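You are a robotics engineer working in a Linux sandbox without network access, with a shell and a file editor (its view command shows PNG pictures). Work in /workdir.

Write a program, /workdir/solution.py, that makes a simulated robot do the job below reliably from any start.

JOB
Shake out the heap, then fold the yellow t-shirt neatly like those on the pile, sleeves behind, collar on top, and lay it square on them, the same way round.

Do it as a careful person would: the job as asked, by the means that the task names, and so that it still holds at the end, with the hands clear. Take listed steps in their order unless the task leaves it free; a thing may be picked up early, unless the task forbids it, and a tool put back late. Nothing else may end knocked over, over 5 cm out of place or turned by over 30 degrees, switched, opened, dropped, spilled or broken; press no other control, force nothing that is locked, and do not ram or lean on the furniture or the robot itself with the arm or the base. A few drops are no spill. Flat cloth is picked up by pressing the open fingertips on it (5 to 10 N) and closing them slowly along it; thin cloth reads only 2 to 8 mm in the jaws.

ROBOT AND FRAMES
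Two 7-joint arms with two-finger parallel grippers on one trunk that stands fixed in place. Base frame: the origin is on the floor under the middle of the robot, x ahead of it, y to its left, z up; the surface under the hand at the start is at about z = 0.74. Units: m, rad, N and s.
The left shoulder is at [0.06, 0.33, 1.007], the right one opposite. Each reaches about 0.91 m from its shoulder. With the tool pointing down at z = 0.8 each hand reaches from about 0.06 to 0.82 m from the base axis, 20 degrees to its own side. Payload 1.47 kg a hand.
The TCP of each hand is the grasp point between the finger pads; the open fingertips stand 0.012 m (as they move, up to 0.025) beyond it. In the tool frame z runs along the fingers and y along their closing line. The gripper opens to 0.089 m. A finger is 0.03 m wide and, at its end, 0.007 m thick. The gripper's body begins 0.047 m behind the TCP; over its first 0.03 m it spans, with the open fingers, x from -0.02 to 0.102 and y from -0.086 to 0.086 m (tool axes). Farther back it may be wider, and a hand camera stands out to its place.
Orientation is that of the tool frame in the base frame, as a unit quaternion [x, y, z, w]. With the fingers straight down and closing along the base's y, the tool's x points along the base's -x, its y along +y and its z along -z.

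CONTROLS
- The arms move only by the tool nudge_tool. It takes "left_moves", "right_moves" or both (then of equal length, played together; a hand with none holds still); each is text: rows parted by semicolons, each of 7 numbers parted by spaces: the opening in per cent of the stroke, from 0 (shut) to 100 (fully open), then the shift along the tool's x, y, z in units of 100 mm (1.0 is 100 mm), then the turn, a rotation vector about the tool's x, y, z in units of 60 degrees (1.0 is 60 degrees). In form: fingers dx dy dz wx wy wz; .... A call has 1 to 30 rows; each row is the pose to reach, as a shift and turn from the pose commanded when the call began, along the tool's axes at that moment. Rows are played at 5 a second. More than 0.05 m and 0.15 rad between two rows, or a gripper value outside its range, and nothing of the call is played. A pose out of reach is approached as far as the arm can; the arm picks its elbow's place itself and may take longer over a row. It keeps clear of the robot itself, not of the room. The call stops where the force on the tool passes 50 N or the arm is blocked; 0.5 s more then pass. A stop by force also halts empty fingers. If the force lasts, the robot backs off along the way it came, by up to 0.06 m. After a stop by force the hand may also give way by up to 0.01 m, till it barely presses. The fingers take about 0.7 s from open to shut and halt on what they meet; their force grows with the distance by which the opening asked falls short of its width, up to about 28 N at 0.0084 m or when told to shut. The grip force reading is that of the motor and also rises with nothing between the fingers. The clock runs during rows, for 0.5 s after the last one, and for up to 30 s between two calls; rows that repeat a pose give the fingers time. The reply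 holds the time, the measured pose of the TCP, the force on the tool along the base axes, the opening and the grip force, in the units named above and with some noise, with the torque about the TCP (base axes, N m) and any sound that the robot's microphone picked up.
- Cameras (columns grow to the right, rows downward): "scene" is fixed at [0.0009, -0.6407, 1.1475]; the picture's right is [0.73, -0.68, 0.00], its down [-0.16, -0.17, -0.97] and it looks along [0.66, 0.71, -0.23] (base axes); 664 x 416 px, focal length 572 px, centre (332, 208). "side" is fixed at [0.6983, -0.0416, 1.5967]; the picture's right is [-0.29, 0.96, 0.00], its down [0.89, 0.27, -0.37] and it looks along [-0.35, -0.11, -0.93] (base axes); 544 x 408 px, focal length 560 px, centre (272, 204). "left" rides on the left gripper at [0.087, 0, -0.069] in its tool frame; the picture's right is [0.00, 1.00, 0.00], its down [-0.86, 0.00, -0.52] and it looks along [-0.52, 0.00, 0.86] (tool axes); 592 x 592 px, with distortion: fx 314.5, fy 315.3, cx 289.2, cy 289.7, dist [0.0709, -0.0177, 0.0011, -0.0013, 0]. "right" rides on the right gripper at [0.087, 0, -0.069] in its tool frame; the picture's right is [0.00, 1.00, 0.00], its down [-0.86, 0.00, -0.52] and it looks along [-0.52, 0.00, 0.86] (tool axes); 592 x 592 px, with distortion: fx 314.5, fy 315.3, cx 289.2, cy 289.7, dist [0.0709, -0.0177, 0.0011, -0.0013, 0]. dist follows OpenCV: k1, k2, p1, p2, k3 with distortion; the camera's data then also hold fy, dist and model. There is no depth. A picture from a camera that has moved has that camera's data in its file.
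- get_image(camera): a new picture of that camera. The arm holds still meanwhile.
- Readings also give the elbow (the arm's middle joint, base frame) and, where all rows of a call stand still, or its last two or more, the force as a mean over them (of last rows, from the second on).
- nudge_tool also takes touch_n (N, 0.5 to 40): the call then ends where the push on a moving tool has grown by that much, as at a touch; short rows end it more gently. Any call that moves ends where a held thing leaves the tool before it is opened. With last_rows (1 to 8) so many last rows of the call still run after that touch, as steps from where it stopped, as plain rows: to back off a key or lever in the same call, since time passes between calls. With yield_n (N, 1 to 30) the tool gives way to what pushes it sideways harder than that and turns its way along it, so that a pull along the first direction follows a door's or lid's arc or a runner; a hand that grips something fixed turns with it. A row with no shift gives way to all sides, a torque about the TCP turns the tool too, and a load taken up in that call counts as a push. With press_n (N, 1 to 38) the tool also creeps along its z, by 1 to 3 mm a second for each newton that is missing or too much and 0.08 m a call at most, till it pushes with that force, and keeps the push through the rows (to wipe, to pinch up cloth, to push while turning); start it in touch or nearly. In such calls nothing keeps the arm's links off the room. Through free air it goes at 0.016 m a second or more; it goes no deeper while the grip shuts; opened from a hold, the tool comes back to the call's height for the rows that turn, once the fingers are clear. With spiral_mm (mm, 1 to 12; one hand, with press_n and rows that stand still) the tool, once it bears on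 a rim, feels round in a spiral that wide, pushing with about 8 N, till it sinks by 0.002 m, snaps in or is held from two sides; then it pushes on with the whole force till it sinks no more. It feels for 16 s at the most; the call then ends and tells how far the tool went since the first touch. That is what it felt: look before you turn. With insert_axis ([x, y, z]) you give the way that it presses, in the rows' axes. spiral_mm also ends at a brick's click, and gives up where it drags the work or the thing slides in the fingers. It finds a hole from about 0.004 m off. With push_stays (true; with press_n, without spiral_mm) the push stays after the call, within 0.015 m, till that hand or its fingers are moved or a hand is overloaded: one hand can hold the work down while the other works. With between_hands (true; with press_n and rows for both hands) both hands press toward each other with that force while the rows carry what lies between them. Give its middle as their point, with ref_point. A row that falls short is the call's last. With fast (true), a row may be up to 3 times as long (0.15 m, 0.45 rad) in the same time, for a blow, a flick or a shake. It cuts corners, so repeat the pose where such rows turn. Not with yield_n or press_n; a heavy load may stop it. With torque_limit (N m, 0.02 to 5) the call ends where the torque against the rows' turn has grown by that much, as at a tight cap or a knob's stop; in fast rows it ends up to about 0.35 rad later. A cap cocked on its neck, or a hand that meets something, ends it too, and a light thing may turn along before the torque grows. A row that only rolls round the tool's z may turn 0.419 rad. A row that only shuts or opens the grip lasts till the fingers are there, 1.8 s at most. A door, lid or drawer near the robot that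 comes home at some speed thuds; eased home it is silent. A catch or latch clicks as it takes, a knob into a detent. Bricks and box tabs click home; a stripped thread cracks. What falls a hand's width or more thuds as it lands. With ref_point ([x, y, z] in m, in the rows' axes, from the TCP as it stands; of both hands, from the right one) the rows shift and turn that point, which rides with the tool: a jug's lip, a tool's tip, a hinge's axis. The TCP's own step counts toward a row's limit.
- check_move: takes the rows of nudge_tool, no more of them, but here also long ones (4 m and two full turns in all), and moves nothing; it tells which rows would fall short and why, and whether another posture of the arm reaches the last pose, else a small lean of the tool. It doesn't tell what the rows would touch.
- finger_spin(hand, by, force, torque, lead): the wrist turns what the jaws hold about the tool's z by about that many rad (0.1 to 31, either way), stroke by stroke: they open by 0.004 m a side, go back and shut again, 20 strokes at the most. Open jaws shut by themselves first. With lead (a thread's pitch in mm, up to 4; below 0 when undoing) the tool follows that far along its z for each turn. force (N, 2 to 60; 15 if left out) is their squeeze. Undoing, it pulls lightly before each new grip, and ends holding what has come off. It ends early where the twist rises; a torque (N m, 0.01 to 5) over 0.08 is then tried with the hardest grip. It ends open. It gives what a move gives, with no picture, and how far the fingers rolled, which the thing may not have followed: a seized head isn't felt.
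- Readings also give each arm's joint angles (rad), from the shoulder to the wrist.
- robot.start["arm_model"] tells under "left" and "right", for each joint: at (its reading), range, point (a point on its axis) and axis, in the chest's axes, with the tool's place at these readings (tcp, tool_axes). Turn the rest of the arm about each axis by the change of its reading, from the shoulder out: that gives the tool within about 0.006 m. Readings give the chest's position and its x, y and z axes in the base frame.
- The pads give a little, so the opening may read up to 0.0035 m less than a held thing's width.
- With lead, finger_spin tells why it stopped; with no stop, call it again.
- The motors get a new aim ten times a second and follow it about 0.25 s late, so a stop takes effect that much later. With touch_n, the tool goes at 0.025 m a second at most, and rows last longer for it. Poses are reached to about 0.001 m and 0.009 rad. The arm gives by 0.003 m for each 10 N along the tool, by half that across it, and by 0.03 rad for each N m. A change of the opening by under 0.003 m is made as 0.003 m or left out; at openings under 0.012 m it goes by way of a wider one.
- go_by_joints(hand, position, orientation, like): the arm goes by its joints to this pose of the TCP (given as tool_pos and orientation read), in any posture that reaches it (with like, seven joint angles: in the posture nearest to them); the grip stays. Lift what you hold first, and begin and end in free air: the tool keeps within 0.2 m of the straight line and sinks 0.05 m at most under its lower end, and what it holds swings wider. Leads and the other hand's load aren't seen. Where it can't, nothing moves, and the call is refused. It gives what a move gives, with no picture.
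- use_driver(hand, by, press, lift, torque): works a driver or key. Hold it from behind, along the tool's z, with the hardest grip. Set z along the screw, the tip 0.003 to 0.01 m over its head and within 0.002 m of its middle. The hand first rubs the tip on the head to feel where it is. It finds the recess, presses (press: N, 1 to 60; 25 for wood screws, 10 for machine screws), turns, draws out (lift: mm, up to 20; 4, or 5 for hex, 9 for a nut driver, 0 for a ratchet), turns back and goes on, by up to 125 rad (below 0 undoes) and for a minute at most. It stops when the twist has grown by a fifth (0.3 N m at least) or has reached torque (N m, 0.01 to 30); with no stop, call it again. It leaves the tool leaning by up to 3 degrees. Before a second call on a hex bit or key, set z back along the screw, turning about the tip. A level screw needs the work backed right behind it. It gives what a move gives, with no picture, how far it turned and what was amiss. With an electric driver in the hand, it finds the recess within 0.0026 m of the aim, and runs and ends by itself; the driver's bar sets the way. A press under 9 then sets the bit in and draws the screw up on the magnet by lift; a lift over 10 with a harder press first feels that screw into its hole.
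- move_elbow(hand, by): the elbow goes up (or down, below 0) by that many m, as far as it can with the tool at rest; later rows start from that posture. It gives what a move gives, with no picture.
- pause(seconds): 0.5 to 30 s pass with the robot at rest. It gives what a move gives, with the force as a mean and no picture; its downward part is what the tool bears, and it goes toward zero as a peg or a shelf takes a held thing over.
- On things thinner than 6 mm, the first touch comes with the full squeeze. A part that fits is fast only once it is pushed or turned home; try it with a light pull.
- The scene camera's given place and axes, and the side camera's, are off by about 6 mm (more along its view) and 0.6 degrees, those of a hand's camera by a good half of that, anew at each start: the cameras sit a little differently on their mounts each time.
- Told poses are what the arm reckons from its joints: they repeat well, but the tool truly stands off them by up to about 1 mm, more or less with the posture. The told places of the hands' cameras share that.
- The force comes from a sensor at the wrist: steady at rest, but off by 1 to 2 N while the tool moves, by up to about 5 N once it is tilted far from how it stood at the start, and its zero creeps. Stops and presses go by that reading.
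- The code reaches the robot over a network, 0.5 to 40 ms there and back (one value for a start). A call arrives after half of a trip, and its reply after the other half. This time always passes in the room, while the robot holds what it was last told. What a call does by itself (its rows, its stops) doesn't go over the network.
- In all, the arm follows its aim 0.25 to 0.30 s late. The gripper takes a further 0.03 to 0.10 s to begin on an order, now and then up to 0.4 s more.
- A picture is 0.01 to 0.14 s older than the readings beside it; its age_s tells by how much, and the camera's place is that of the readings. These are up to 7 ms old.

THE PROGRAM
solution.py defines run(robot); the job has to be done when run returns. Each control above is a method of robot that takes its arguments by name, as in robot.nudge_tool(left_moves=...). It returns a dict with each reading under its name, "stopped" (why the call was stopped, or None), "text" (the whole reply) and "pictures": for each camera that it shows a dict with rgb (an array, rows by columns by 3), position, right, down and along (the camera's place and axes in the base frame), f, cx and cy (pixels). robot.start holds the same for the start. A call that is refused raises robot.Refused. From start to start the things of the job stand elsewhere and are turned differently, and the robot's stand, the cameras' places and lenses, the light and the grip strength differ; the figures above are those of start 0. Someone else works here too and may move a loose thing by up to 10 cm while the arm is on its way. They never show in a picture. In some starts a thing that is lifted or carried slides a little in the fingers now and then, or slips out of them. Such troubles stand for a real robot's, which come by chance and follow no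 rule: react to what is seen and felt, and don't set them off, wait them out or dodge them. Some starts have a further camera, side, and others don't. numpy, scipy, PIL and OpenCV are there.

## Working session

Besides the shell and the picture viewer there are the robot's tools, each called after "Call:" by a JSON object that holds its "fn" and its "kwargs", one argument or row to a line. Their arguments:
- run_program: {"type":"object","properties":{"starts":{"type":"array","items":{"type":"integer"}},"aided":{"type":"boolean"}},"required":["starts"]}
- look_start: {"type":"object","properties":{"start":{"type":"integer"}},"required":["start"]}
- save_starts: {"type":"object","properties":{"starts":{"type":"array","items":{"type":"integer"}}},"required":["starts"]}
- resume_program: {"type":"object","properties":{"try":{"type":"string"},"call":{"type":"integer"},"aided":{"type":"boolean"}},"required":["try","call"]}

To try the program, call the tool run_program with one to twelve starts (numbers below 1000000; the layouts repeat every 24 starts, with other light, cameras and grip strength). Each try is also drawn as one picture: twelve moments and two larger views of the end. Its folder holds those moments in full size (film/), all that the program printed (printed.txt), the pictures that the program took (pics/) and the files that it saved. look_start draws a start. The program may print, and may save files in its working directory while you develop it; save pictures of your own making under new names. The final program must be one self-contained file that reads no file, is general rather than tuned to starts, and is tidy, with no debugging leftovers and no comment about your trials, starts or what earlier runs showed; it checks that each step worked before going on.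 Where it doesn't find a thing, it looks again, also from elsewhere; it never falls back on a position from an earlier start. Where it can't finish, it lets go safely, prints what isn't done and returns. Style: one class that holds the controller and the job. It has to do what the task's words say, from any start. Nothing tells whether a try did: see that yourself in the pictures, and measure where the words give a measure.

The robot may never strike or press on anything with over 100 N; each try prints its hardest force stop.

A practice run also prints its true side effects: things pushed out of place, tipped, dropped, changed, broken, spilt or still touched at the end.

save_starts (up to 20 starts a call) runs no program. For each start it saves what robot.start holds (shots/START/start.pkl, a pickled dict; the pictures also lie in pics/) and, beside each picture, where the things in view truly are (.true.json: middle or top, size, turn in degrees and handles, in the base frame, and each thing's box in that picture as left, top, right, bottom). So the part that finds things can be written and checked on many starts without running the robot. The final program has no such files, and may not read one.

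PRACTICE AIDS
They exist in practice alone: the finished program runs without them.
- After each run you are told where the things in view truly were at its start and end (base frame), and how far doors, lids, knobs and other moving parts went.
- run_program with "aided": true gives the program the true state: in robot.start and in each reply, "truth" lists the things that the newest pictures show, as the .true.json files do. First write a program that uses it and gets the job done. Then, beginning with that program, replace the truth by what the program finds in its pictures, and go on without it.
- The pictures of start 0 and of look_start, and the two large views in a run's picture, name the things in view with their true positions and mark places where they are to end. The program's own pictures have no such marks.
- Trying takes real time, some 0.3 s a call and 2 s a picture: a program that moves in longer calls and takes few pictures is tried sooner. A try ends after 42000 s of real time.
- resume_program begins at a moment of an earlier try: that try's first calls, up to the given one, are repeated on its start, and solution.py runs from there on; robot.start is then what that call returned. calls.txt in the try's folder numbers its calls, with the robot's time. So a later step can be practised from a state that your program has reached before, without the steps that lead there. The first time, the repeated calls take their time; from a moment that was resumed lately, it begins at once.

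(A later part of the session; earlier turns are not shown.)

View /workdir/v/a.png

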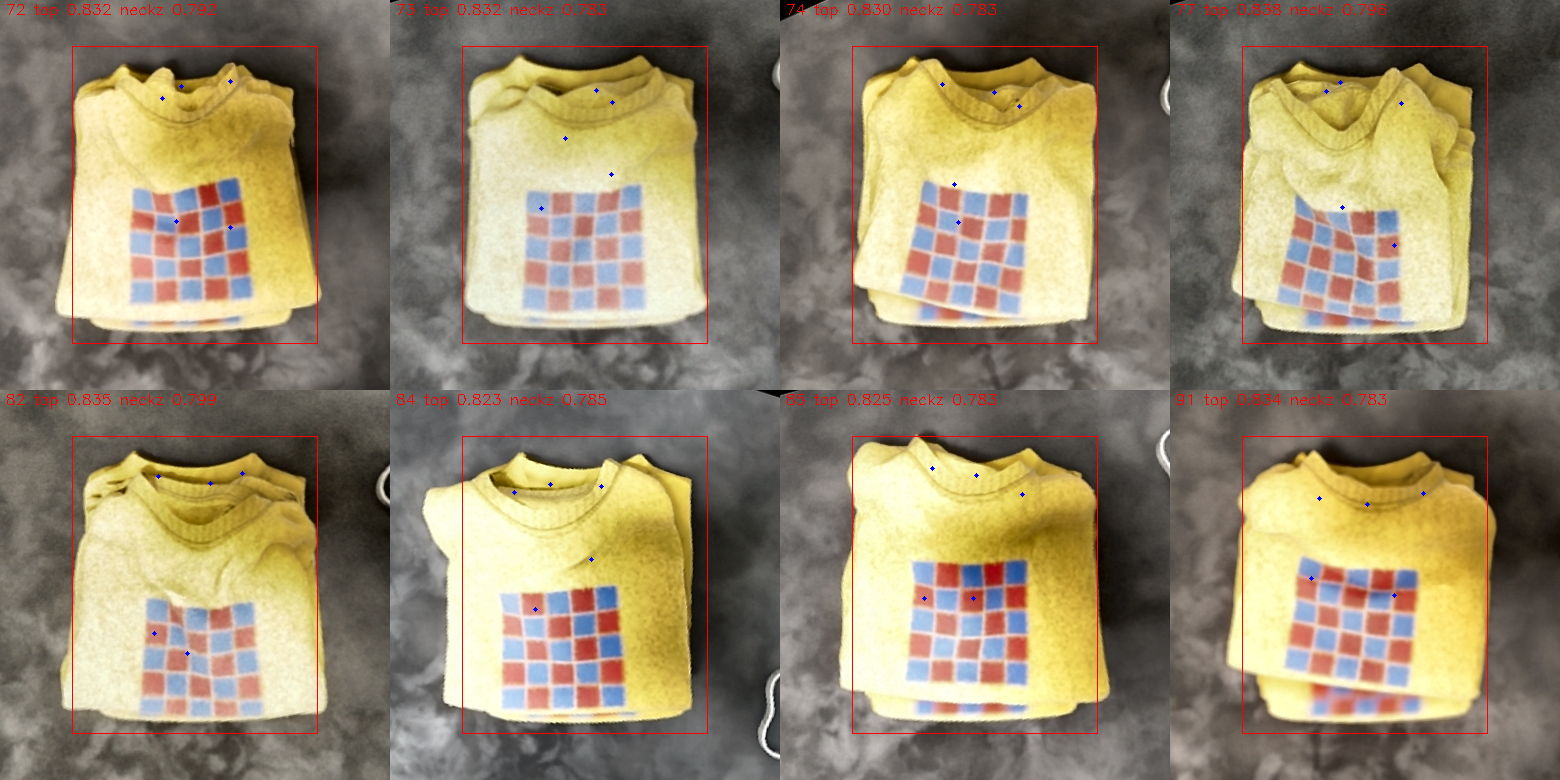

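View /workdir/v/m.png

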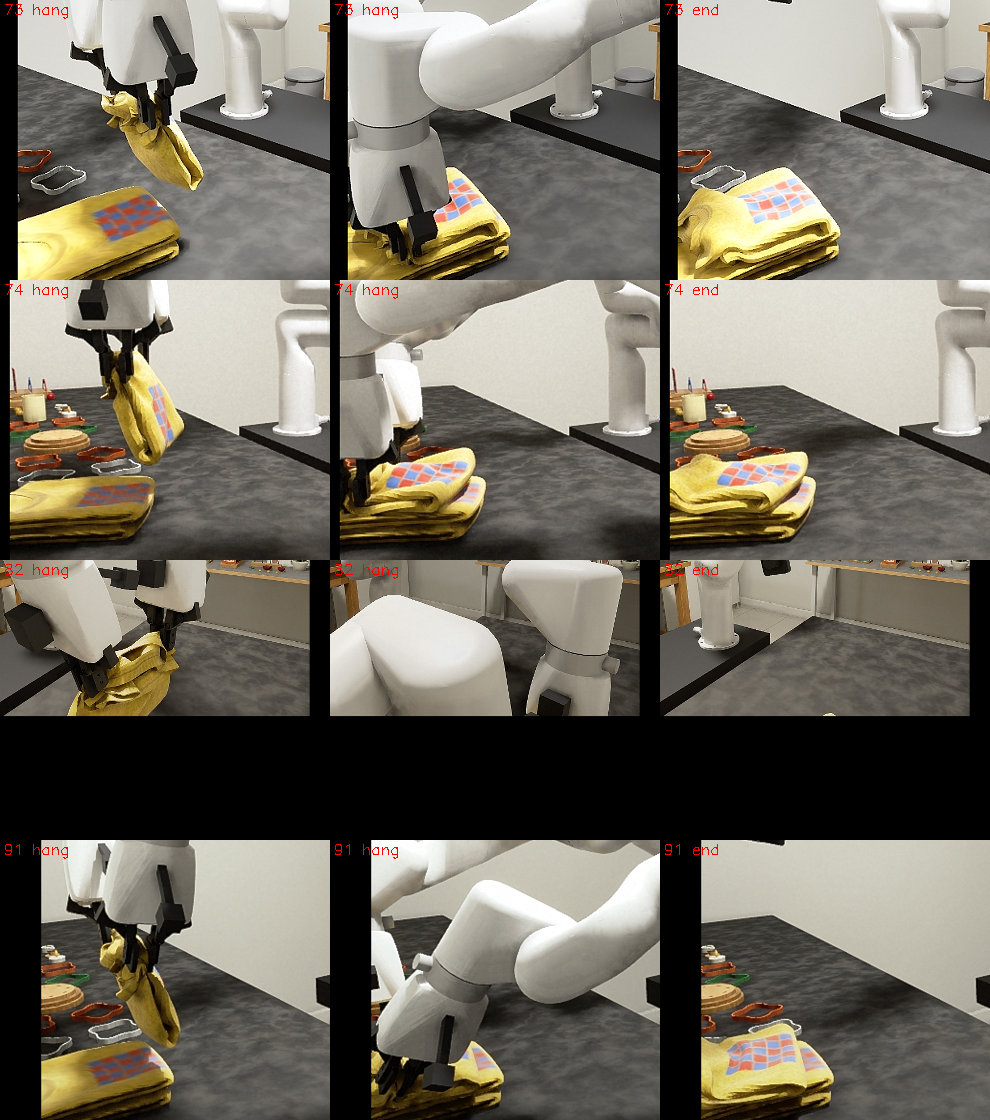

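```bash
cd /workdir; ls; wc -l src/*.py; cat src/head.py; cat src/motion.py
```

```text
__pycache__
dev
pics
runs
shots
solution.py
src
start0
v
   52 src/head.py
  419 src/job.py
  158 src/motion.py
  219 src/see.py
    4 src/tail.py
  852 total
"""Shake out a t-shirt, fold it like those on the pile and lay it square on them."""
import itertools
from types import SimpleNamespace

import cv2
import numpy as np
from scipy.spatial.transform import Rotation

HANDS = ('left', 'right')
SIDE = {'left': 1.0, 'right': -1.0}
SHOULDER = {'left': np.array([0.06, 0.33, 1.007]), 'right': np.array([0.06, -0.33, 1.007])}
UP = np.array([0.0, 0.0, 1.0])
TABLE = 0.74
TIP = 0.0245            # from the TCP to the ends of the nearly shut fingers
WRIST = 0.272           # from the fingertips back to the wrist
WRIST_OFFSET = 0.076    # the wrist joint stands this far beside the tool's axis
ARM = 0.635             # the greatest distance from shoulder to wrist that is used
ROLL = 2.5              # the greatest turn of the hand from its camera facing away from the shoulder
STROKE = 0.00089        # the gap for each per cent of opening
SPAN = 0.068            # from the middle of the folded shirt to each hand that takes it
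HOVER = 0.87
QUICK = 0.6
CELL = 0.002            # plan views: the size of a cell and the corner of cell (0, 0)
ORIGIN = np.array([0.0, -1.0])
GRID = (560, 1000)
FAR_EDGE = 1.0
# The path of a fold: the share of the way and the height as a share of its length.
ARC = ((0.08, 0.08), (0.28, 0.23), (0.5, 0.28), (0.75, 0.19), (0.93, 0.05), (1.0, 0.0))
# The part of a hand's picture that the open gripper leaves free, in shares of width and height.
WINDOW = [(0.003, 0.003), (0.997, 0.003), (0.997, 0.74), (0.76, 0.545), (0.65, 0.545), (0.65, 0.85),
          (0.33, 0.85), (0.33, 0.545), (0.22, 0.545), (0.003, 0.74)]


class ShirtFolder:
    """Controller and job.

    A hand's pose is an array [x, y, z, yaw, lean x, lean y, opening]: the place of the
    fingertips, the bearing (rad) of the side that carries the camera, the way and the angle
    by which the fingers lean from straight down, and the opening in per cent.
    """

    def __init__(self, robot):
        self.robot = robot
        self.reading = robot.start
        self.near_edge, self.left_edge = 0.0, 1.0
        self.pile, self.pile_top = None, TABLE + 0.042
        self.camera_error = dict.fromkeys(HANDS, 0j)
        self.aim = {}
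        for hand in HANDS:
            gap = self.reading[hand + '_finger_gap']
            self.aim[hand] = self.measured(hand, 0.0 if gap < 0.012 else min(100.0, gap / 0.00088))

    # ---- geometry ----

    @staticmethod
    def heading(angle):
        return np.array([np.cos(angle), np.sin(angle)])

    @staticmethod
    def bearing(vector):
        return float(np.arctan2(vector[1], vector[0]))

    @staticmethod
    def unit(vector):
        return np.asarray(vector, float) / max(np.linalg.norm(vector), 1e-9)

    @staticmethod
    def across(vector):
        """The vector turned a quarter to the left."""
        return np.array([-vector[1], vector[0]])

    @staticmethod
    def wrap(angle):
        return (angle + np.pi) % (2 * np.pi) - np.pi

    @staticmethod
    def attitude(pose):
        return (Rotation.from_rotvec([pose[5], -pose[4], 0.0]) * Rotation.from_rotvec(UP * pose[3])
                * Rotation.from_quat([1, 0, 0, 0]))

    def outward(self, hand, place):
        return self.unit(np.asarray(place[:2]) - SHOULDER[hand][:2])

    @staticmethod
    def stretch(hand, poses):
        """The distance from shoulder to wrist at a pose, or at each of several."""
        angle = np.linalg.norm(poses[..., 4:6], axis=-1, keepdims=True)
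        fingers = np.concatenate([np.sinc(angle / np.pi) * poses[..., 4:6], -np.cos(angle)], -1)
        span = poses[..., :3] - WRIST * fingers - SHOULDER[hand]
        along = (span * fingers).sum(-1)
        return np.hypot(along, np.linalg.norm(span - along[..., None] * fingers, axis=-1) - WRIST_OFFSET)

    def within_reach(self, hand, pose):
        """The pose, leaning outward as the arm needs it to get there, and drawn in where that won't do."""
        if self.stretch(hand, pose) <= ARM:
            return pose
        out = self.outward(hand, pose)
        for _ in range(6):
            poses = pose + np.outer(np.arange(0, 1.5, 0.005), np.r_[0, 0, 0, 0, out, 0])
            stretch = self.stretch(hand, poses)
            enough = np.argmax(np.r_[(stretch[:-1] <= ARM) | (np.diff(stretch) > -0.0002), True])
            if stretch[enough] <= ARM + 0.0005:
                break
            pose = pose - np.r_[(stretch[enough] - ARM) * out, 0, 0, 0, 0, 0]
        return poses[enough]

    def pose(self, hand, place, z, yaw=None, lean=(0.0, 0.0), opening=None):
        """A pose, with its yaw kept to what the last joint can take."""
        out = self.bearing(self.outward(hand, place))
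        yaw = out + np.clip((self.aim[hand][3] if yaw is None else yaw) - out, -ROLL, ROLL)
        if opening is None:
            opening = self.aim[hand][6]
        return np.array([place[0], place[1], z, yaw, lean[0], lean[1], opening], float)

    def measured(self, hand, opening):
        turn = Rotation.from_quat(self.reading[hand + '_orientation'])
        fingers = turn.apply(UP)
        tip = np.array(self.reading[hand + '_tool_pos']) + TIP * fingers
        lean = self.unit(fingers[:2]) * np.arccos(np.clip(-fingers[2], -1, 1))
        camera = (Rotation.from_rotvec([-lean[1], lean[0], 0.0]) * turn).apply([1, 0, 0])
        rough = self.bearing(self.outward(hand, tip)) + SIDE[hand] * self.reading[hand + '_joint angles'][6]
        return np.r_[tip, rough + self.wrap(self.bearing(camera) - rough), lean, opening]

    # ---- motion ----

    def play(self, rows, **options):
        """Play a list of poses for each hand; False where the robot did not get through."""
        count = len(next(iter(rows.values())))
        done = 0
        while done < count:
            turns = [max(abs(poses[i][3] - self.aim[hand][3]) for hand, poses in rows.items())
                     for i in range(done, min(done + 30, count))]
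            end = done + max(1, len(list(itertools.takewhile(lambda turn: turn < 2.8, turns))))
            moves = {hand + '_moves': self.spell(hand, poses[done:end]) for hand, poses in rows.items()}
            self.reading = self.robot.nudge_tool(**moves, **options)
            cut = bool(self.reading['stopped']) or 'short by' in self.reading['text']
            for hand, poses in rows.items():
                seen = self.measured(hand, poses[end - 1][6])
                settled = np.linalg.norm(seen[:3] - poses[end - 1][:3]) < 0.0025
                self.aim[hand] = seen if cut or settled or 'press_n' in options else poses[end - 1].copy()
            if cut:
                return False
            done = end
        return True

    def spell(self, hand, poses):
        """Poses as rows of nudge_tool."""
        start = self.attitude(self.aim[hand])
        origin = self.aim[hand][:3] - start.apply(UP * TIP)
        rows = []
        for pose in poses:
            turn = self.attitude(pose)
            shift = start.inv().apply(pose[:3] - turn.apply(UP * TIP) - origin) / 0.1
            twist = (start.inv() * turn).as_rotvec() / (np.pi / 3)
            rows.append(' '.join(f'{value:.4f}' for value in (np.clip(pose[6], 0, 100), *shift, *twist)))
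        return '; '.join(rows)

    def move(self, ways, speed=0.22, dwell=0, **options):
        """Move the hands together through their waypoints, at a speed in m/s."""
        fast = speed > 0.24
        turn_step = 0.4 if fast else 0.135
        ways = {hand: [way] if isinstance(way, np.ndarray) else way for hand, way in ways.items()}
        last = {hand: self.aim[hand] for hand in ways}
        rows = {hand: [] for hand in ways}
        for index in range(max(len(way) for way in ways.values())):
            goal = {hand: self.within_reach(hand, way[min(index, len(way) - 1)]) for hand, way in ways.items()}
            legs = {hand: np.array([last[hand]] + [self.within_reach(hand, pose) for pose in
                                                   np.linspace(last[hand], goal[hand], 21)[1:]]) for hand in ways}
            steps = np.max([self.step_sizes(leg, speed / 5, turn_step) for leg in legs.values()], axis=0)
            progress = np.r_[0, np.cumsum(steps + 1e-6)]
            marks = np.linspace(0, progress[-1], int(np.ceil(progress[-1])) + 1)[1:]
            for hand, leg in legs.items():
                rows[hand] += list(np.array([np.interp(marks, progress, column) for column in leg.T]).T)
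            last = goal
        rows = {hand: poses + poses[-1:] * dwell for hand, poses in rows.items()}
        return self.play(rows, **({'fast': True} if fast else {}), **options)

    @staticmethod
    def step_sizes(poses, shift, turn):
        """The steps between these poses, as shares of what a row may do."""
        steps = np.diff(poses, axis=0)
        turns = np.linalg.norm(steps[:, 3:6], axis=1) + 0.4 * np.linalg.norm(poses[1:, 4:6], axis=1) * np.minimum(
            np.abs(steps[:, 3]), np.linalg.norm(steps[:, 4:6], axis=1))
        return np.maximum(np.linalg.norm(steps[:, :3], axis=1) / shift, turns / turn)

    def swing(self, hand, pose):
        """Take an arm by its joints through free air to a pose, with its elbow up."""
        pose = self.within_reach(hand, pose)
        turn = self.attitude(pose)
        out = self.bearing(self.outward(hand, pose[:3] - turn.apply(UP * WRIST)))
        like = [-SIDE[hand] * out, 0.3, 0.0, 1.8, 0.0, 1.1, SIDE[hand] * (pose[3] - out)]
        try:
            self.reading = self.robot.go_by_joints(hand=hand, position=(pose[:3] - turn.apply(UP * TIP)).tolist(),
                                                   orientation=turn.as_quat().tolist(), like=[float(angle) for angle in like])
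        except self.robot.Refused:
            return
        self.aim[hand] = self.measured(hand, self.aim[hand][6])

    def shifted(self, hand, shift=(0.0, 0.0, 0.0), opening=None):
        pose = self.aim[hand].copy()
        pose[:3] += shift
        if opening is not None:
            pose[6] = opening
        return pose

    def viewpoint(self, hand, place, height, lean, yaw=0.0):
        """The pose that has the hand's camera over a place, with the fingers out of the way."""
        pose = self.pose(hand, place, height, yaw, lean * self.heading(yaw), 100.0)
        pose[:3] -= self.attitude(pose).apply([0.087, 0.0, -0.069 - TIP])
        return pose
```

```bash
cd /workdir; cat src/see.py
```

```text
    # ---- sight ----

    @staticmethod
    def to_cells(points):
        return (np.asarray(points, float) - ORIGIN) / CELL

    @staticmethod
    def disc(radius):
        return cv2.getStructuringElement(cv2.MORPH_ELLIPSE, (2 * round(radius / CELL) + 1,) * 2)

    def sample(self, layer, points):
        """The values of a plan view's layer at places on the table."""
        cells = np.rint(self.to_cells(points)).astype(int)
        return layer[np.clip(cells[..., 0], 0, GRID[0] - 1), np.clip(cells[..., 1], 0, GRID[1] - 1)]

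    @staticmethod
    def places(mask):
        return ORIGIN + CELL * np.argwhere(mask)

    @staticmethod
    def outline(mask):
        contours, _ = cv2.findContours(mask.astype(np.uint8), cv2.RETR_EXTERNAL, cv2.CHAIN_APPROX_NONE)
        points = ORIGIN + CELL * max(contours, key=len)[:, 0, ::-1]
        return points if cv2.contourArea(points.astype(np.float32), True) > 0 else points[::-1]

    @staticmethod
    def blobs(mask, least_area):
        """The connected parts of a mask, the largest first."""
        count, labels, stats, _ = cv2.connectedComponentsWithStats(mask.astype(np.uint8))
        order = sorted(range(1, count), key=lambda label: -stats[label, cv2.CC_STAT_AREA])
        return [labels == label for label in order if stats[label, cv2.CC_STAT_AREA] * CELL ** 2 >= least_area]

    def plan(self, picture, z):
        """A picture drawn onto the level z: its colours, what is in sight, and where cloth and print are."""
        x, y = np.meshgrid(*(ORIGIN[i] + CELL * np.arange(GRID[i]) for i in (0, 1)), indexing='ij')
        rays = np.stack([x, y, np.full(GRID, z)], -1) - picture['position']
        depth = np.maximum(rays @ picture['along'], 1e-3)
        a, b = (np.clip(rays @ picture[axis] / depth, -1.2, 1.2) for axis in ('right', 'down'))
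        k1, k2, p1, p2, k3 = picture.get('dist', np.zeros(5))
        r2 = a * a + b * b
        gain = 1 + r2 * (k1 + r2 * (k2 + r2 * k3))
        u = picture['cx'] + picture['f'] * (a * gain + 2 * p1 * a * b + p2 * (r2 + 2 * a * a))
        v = picture['cy'] + picture.get('fy', picture['f']) * (b * gain + p1 * (r2 + 2 * b * b) + 2 * p2 * a * b)
        u, v = u.astype(np.float32), v.astype(np.float32)
        free = np.zeros(picture['rgb'].shape[:2], np.uint8)
        cv2.fillPoly(free, [np.int32(np.array(WINDOW) * free.shape[::-1])], 1)
        seen = cv2.remap(free, u, v, cv2.INTER_NEAREST) > 0
        raw = cv2.remap(cv2.GaussianBlur(picture['rgb'], (0, 0), 0.6), u, v, cv2.INTER_LINEAR).astype(np.float32)
        top = seen & (x > self.near_edge + 0.005) & (y < self.left_edge - 0.005) & (x < FAR_EDGE)

        plain = raw[top & (raw[..., 2] > 0.65 * raw[..., 1]) & (raw.max(-1) < 170) & (raw.max(-1) > 40)]
        cast = np.median(plain / plain.mean(1, keepdims=True), axis=0) if len(plain) > 500 else np.ones(3)
        red, green, blue = np.moveaxis(raw / cast, -1, 0)
        light = (red + green) / 2
        tint = light - blue
        yellow = top & (tint > np.interp(light, [30, 100], [16, 26])) & (green > 0.7 * red) & (red > 0.85 * green)
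        white = max(np.percentile(light[yellow], 99.5), 212) if yellow.any() else 255
        glaring = np.maximum(tint, -4) / 26 + (light - white + 42) / 30 > 1
        reds = (red - green > 16) & (green - blue < 0.6 * (red - green) + 8) & (light > 50)
        blues = (blue - red > 10) & (light > 50)
        near = [cv2.blur(np.float32(part), (15, 15)) > 0.1 for part in (reds, blues)]
        printed = cv2.morphologyEx(np.uint8((reds | blues) & near[0] & near[1] & top), cv2.MORPH_CLOSE, self.disc(0.012))
        printed = cv2.morphologyEx(printed, cv2.MORPH_OPEN, self.disc(0.004)) > 0
        cloth = cv2.morphologyEx(np.uint8((yellow | glaring | printed) & top), cv2.MORPH_OPEN, self.disc(0.002))
        cloth |= cv2.dilate(cloth, self.disc(0.004)) & (light > 0.8 * white) & top
        cloth = cv2.morphologyEx(cloth, cv2.MORPH_CLOSE, self.disc(0.004))
        contours, _ = cv2.findContours(cloth, cv2.RETR_EXTERNAL, cv2.CHAIN_APPROX_SIMPLE)
        cv2.drawContours(cloth, contours, -1, 1, -1)
        return SimpleNamespace(grey=raw.mean(-1), seen=seen, top=top, cloth=cloth > 0, yellow=yellow & top,
                               printed=printed, eye=np.array(picture['position']), raw=raw)

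    def table_edge(self, view, start, direction):
        """Going from a place along an axis, where the table top ends."""
        bare = view.seen & (cv2.dilate(np.uint8(cv2.morphologyEx(np.uint8(view.cloth), cv2.MORPH_OPEN, self.disc(0.008))
                                                & cv2.dilate(np.uint8(view.yellow), self.disc(0.01))), self.disc(0.016)) == 0)
        steps = np.arange(0.0, 0.7, CELL)
        band = start + steps[:, None, None] * direction + np.arange(-0.15, 0.15, CELL)[:, None] * self.across(direction)
        grey = np.ma.array(np.log(self.sample(view.grey, band) + 15), mask=~self.sample(bare, band))
        change = grey[2:] - grey[:-2]
        strength = np.where(change.count(1) > 40, np.abs(np.ma.median(change, axis=1).filled(0)), 0)
        found = np.flatnonzero(strength > 0.13)
        return None if len(found) == 0 else start + steps[found[0] + 1] * direction

    def extent(self, mask, start, direction, offsets, share=50):
        """How far a mask runs from a line across the direction: a percentile over rays."""
        steps = np.arange(0.0, 0.6, CELL / 2)
        rays = start + steps[:, None, None] * direction + np.asarray(offsets)[:, None] * self.across(direction)
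        return np.percentile(steps[np.argmin(self.sample(mask, rays), axis=0)], share)

    def find_pile(self, view):
        """The folded shirts in a view: middle, way to the collar, width and length, and the print's middle."""
        found = []
        for patch in self.blobs(view.printed, 0.004):
            middle, sides, degrees = cv2.minAreaRect(self.places(patch).astype(np.float32))
            if min(sides) < 0.7 * max(sides):
                continue
            middle = np.array(middle)
            ways = [self.heading(np.radians(degrees + 90 * quarter)) for quarter in range(4)]
            rays = np.linspace(-0.03, 0.03, 13)
            up = -min(ways, key=lambda way: self.extent(view.cloth, middle, way, rays, 30))
            for _ in range(2):
                edges = [[self.extent(view.cloth, middle + along * up, side * self.across(up), [0.0])
                          for along in np.linspace(-0.03, 0.11, 15)] for side in (1, -1)]
                slopes = [side * (edge[i + 7] - edge[i]) / 0.07 for side, edge in zip((1, -1), edges) for i in range(8)]
                up = self.heading(self.bearing(up) + np.clip(np.median(slopes), -0.06, 0.06))
            left, right = np.percentile(edges, 30, axis=1)
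            fold = self.extent(view.cloth, middle, -up, rays, 30)
            collar = self.extent(view.cloth, middle, up, np.linspace(-0.065, 0.065, 27), 85)
            width, length = 2 * min(left, right) + min(abs(left - right), 0.004), fold + collar
            centre = middle + (collar - fold) / 2 * up
            rim = centre + [sign * (length / 2 + 0.008) * up + side * (width / 2 + 0.008) * self.across(up)
                            for sign in (1, -1) for side in (1, -1)]
            if 0.14 < width < 0.26 and width < length < 0.3 and self.sample(view.top, rim).all():
                found.append(SimpleNamespace(centre=centre, up=up, width=width, length=length, mark=middle))
        return found

    def pile_corners(self, margin=0.0):
        pile = self.pile
        return np.array([pile.centre + along * (pile.length / 2 + margin) * pile.up
                         + side * (pile.width / 2 + margin) * self.across(pile.up)
                         for along, side in ((1, 1), (-1, 1), (-1, -1), (1, -1))])

    def pile_distance(self, points):
        """How far places are from the pile's side; below 0 inside it."""
        pile = self.pile
        beyond = (np.abs((np.asarray(points) - pile.centre) @ np.c_[pile.up, self.across(pile.up)])
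                  - [pile.length / 2 + 0.008, pile.width / 2 + 0.008])
        return np.linalg.norm(np.maximum(beyond, 0), axis=-1) + np.minimum(beyond.max(-1), 0)

    def find_shirt(self, view):
        """The loose shirt in a view, as a mask, and whether all of it is in sight."""
        corners = self.pile_corners(0.014)
        shadow = view.eye[:2] + (corners - view.eye[:2]) * (view.eye[2] - TABLE) / (view.eye[2] - self.pile_top)
        hull = cv2.convexHull(np.int32(self.to_cells(np.r_[corners, shadow])[:, ::-1]))
        rest = np.uint8(view.cloth)
        cv2.fillConvexPoly(rest, hull, 0)
        rest = cv2.morphologyEx(rest, cv2.MORPH_OPEN, self.disc(0.002))
        unseen = cv2.dilate(np.uint8(~view.seen), self.disc(0.004)) > 0
        for mask in self.blobs(rest, 0.018):
            if view.yellow[mask].mean() > 0.15 and self.places(mask)[:, 1].mean() > self.pile.centre[1] - 0.1:
                return mask, (mask & unseen).sum() <= 20
        return None, False

    def corners(self, mask):
        """The sharp outer corners of an outline: place, way out and sharpness of each."""
        points = self.outline(mask)
        ahead, behind = np.roll(points, -12, 0) - points, points - np.roll(points, 12, 0)
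        turn = np.arctan2(behind[:, 0] * ahead[:, 1] - behind[:, 1] * ahead[:, 0], (behind * ahead).sum(1))
        peaks = (turn > 0.45) & (turn >= np.max([np.roll(turn, shift) for shift in range(-7, 8)], axis=0))
        return [SimpleNamespace(place=points[i], out=self.unit(self.unit(behind[i]) - self.unit(ahead[i])), turn=turn[i])
                for i in np.flatnonzero(peaks)]

    @staticmethod
    def in_frame(frame, along, side=0.0):
        """Places given along the shirt and to its left."""
        left = np.array([-frame.up[1], frame.up[0]])
        return frame.origin + np.multiply.outer(along, frame.up) + np.multiply.outer(side, left)

    def to_frame(self, frame, points):
        return (np.asarray(points) - frame.origin) @ np.c_[frame.up, self.across(frame.up)]

    def find_hem(self, mask):
        """The frame at the middle of the hem: a straight edge, square to two long straight sides."""
        best, found = 0.8, None
        for first, second in itertools.permutations(self.corners(mask), 2):
            half = np.linalg.norm(second.place - first.place) / 2
            if not 0.13 < half < 0.185:
                continue
            frame = SimpleNamespace(origin=(first.place + second.place) / 2, half=half,
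                                    up=self.across(self.unit(second.place - first.place)))
            along, side = np.linspace(0.02, 0.14, 15), np.linspace(-1, 1, 15) * (half - 0.025)
            inside = self.sample(mask, self.in_frame(frame, *np.meshgrid(along, side))).mean()
            outside = [self.sample(mask, self.in_frame(frame, *places)).mean() for places in
                       ((np.full(15, -0.022), side), (along, half + 0.028), (along, -half - 0.028))]
            score = inside - max(outside) - 2 * abs(half - 0.158)
            if score > best:
                best, found = score, frame
        return found

    def square_up(self, mask, frame, start, end):
        """The frame set midway between the cloth's sides, as they run from start to end, and on its near edge."""
        along = np.linspace(start, end, 21)
        left, right = (np.array([self.extent(mask, place, side * self.across(frame.up), [0.0])
                                 for place in self.in_frame(frame, along)]) for side in (1, -1))
        slope, offset = np.polyfit(along, (left - right) / 2, 1)
        half = np.median(left + right) / 2
        middle = self.in_frame(frame, along[10], offset + slope * along[10])
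        up = self.heading(self.bearing(frame.up) + np.arctan(slope))
        rays = np.linspace(-0.7, 0.7, 21) * half
        back, ahead = self.extent(mask, middle, -up, rays), self.extent(mask, middle, up, rays, 90)
        return SimpleNamespace(origin=middle - back * up, up=up, half=half, length=back + ahead)

    def farthest(self, mask, frame, way, start=-1.0, end=1.0):
        """The point of the outline, between start and end along the frame, that lies farthest this way."""
        points = self.to_frame(frame, self.outline(mask))
        points = points[(points[:, 0] > start) & (points[:, 0] < end)]
        return points[np.argmax(points @ way)]

    def find_packet(self, mask, up):
        """The frame at the middle of the folded shirt's fold; its collar is expected about this way."""
        middle, _, degrees = cv2.minAreaRect(self.places(mask).astype(np.float32))
        middle = np.array(middle)
        printed = self.places(self.view.printed & mask)
        if len(printed) * CELL ** 2 > 0.003:
            up = 0.02 * up + middle - printed.mean(0)
        up = max((self.heading(np.radians(degrees + 90 * quarter)) for quarter in range(4)), key=lambda way: way @ up)
        return self.square_up(mask, SimpleNamespace(origin=middle, up=up), -0.08, 0.06)

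    def offset(self, first, second, place):
        """How far the cloth round a place is shifted in the second view against the first."""
        shared = cv2.erode(np.uint8(first.top & second.top), self.disc(0.03)) > 0
        rim = cv2.morphologyEx(np.uint8(first.cloth), cv2.MORPH_GRADIENT, self.disc(0.024)) > 0
        points = self.places(shared & rim)
        points = points[np.linalg.norm(points - place, axis=1) < 0.3]
        cloth = self.sample(first.cloth, points)
        shifts = CELL * np.array(list(itertools.product(range(-13, 14), repeat=2)))
        misfit = [(self.sample(second.cloth, points + shift) != cloth).sum() + 300 * np.linalg.norm(shift) for shift in shifts]
        return shifts[np.argmin(misfit)]
```

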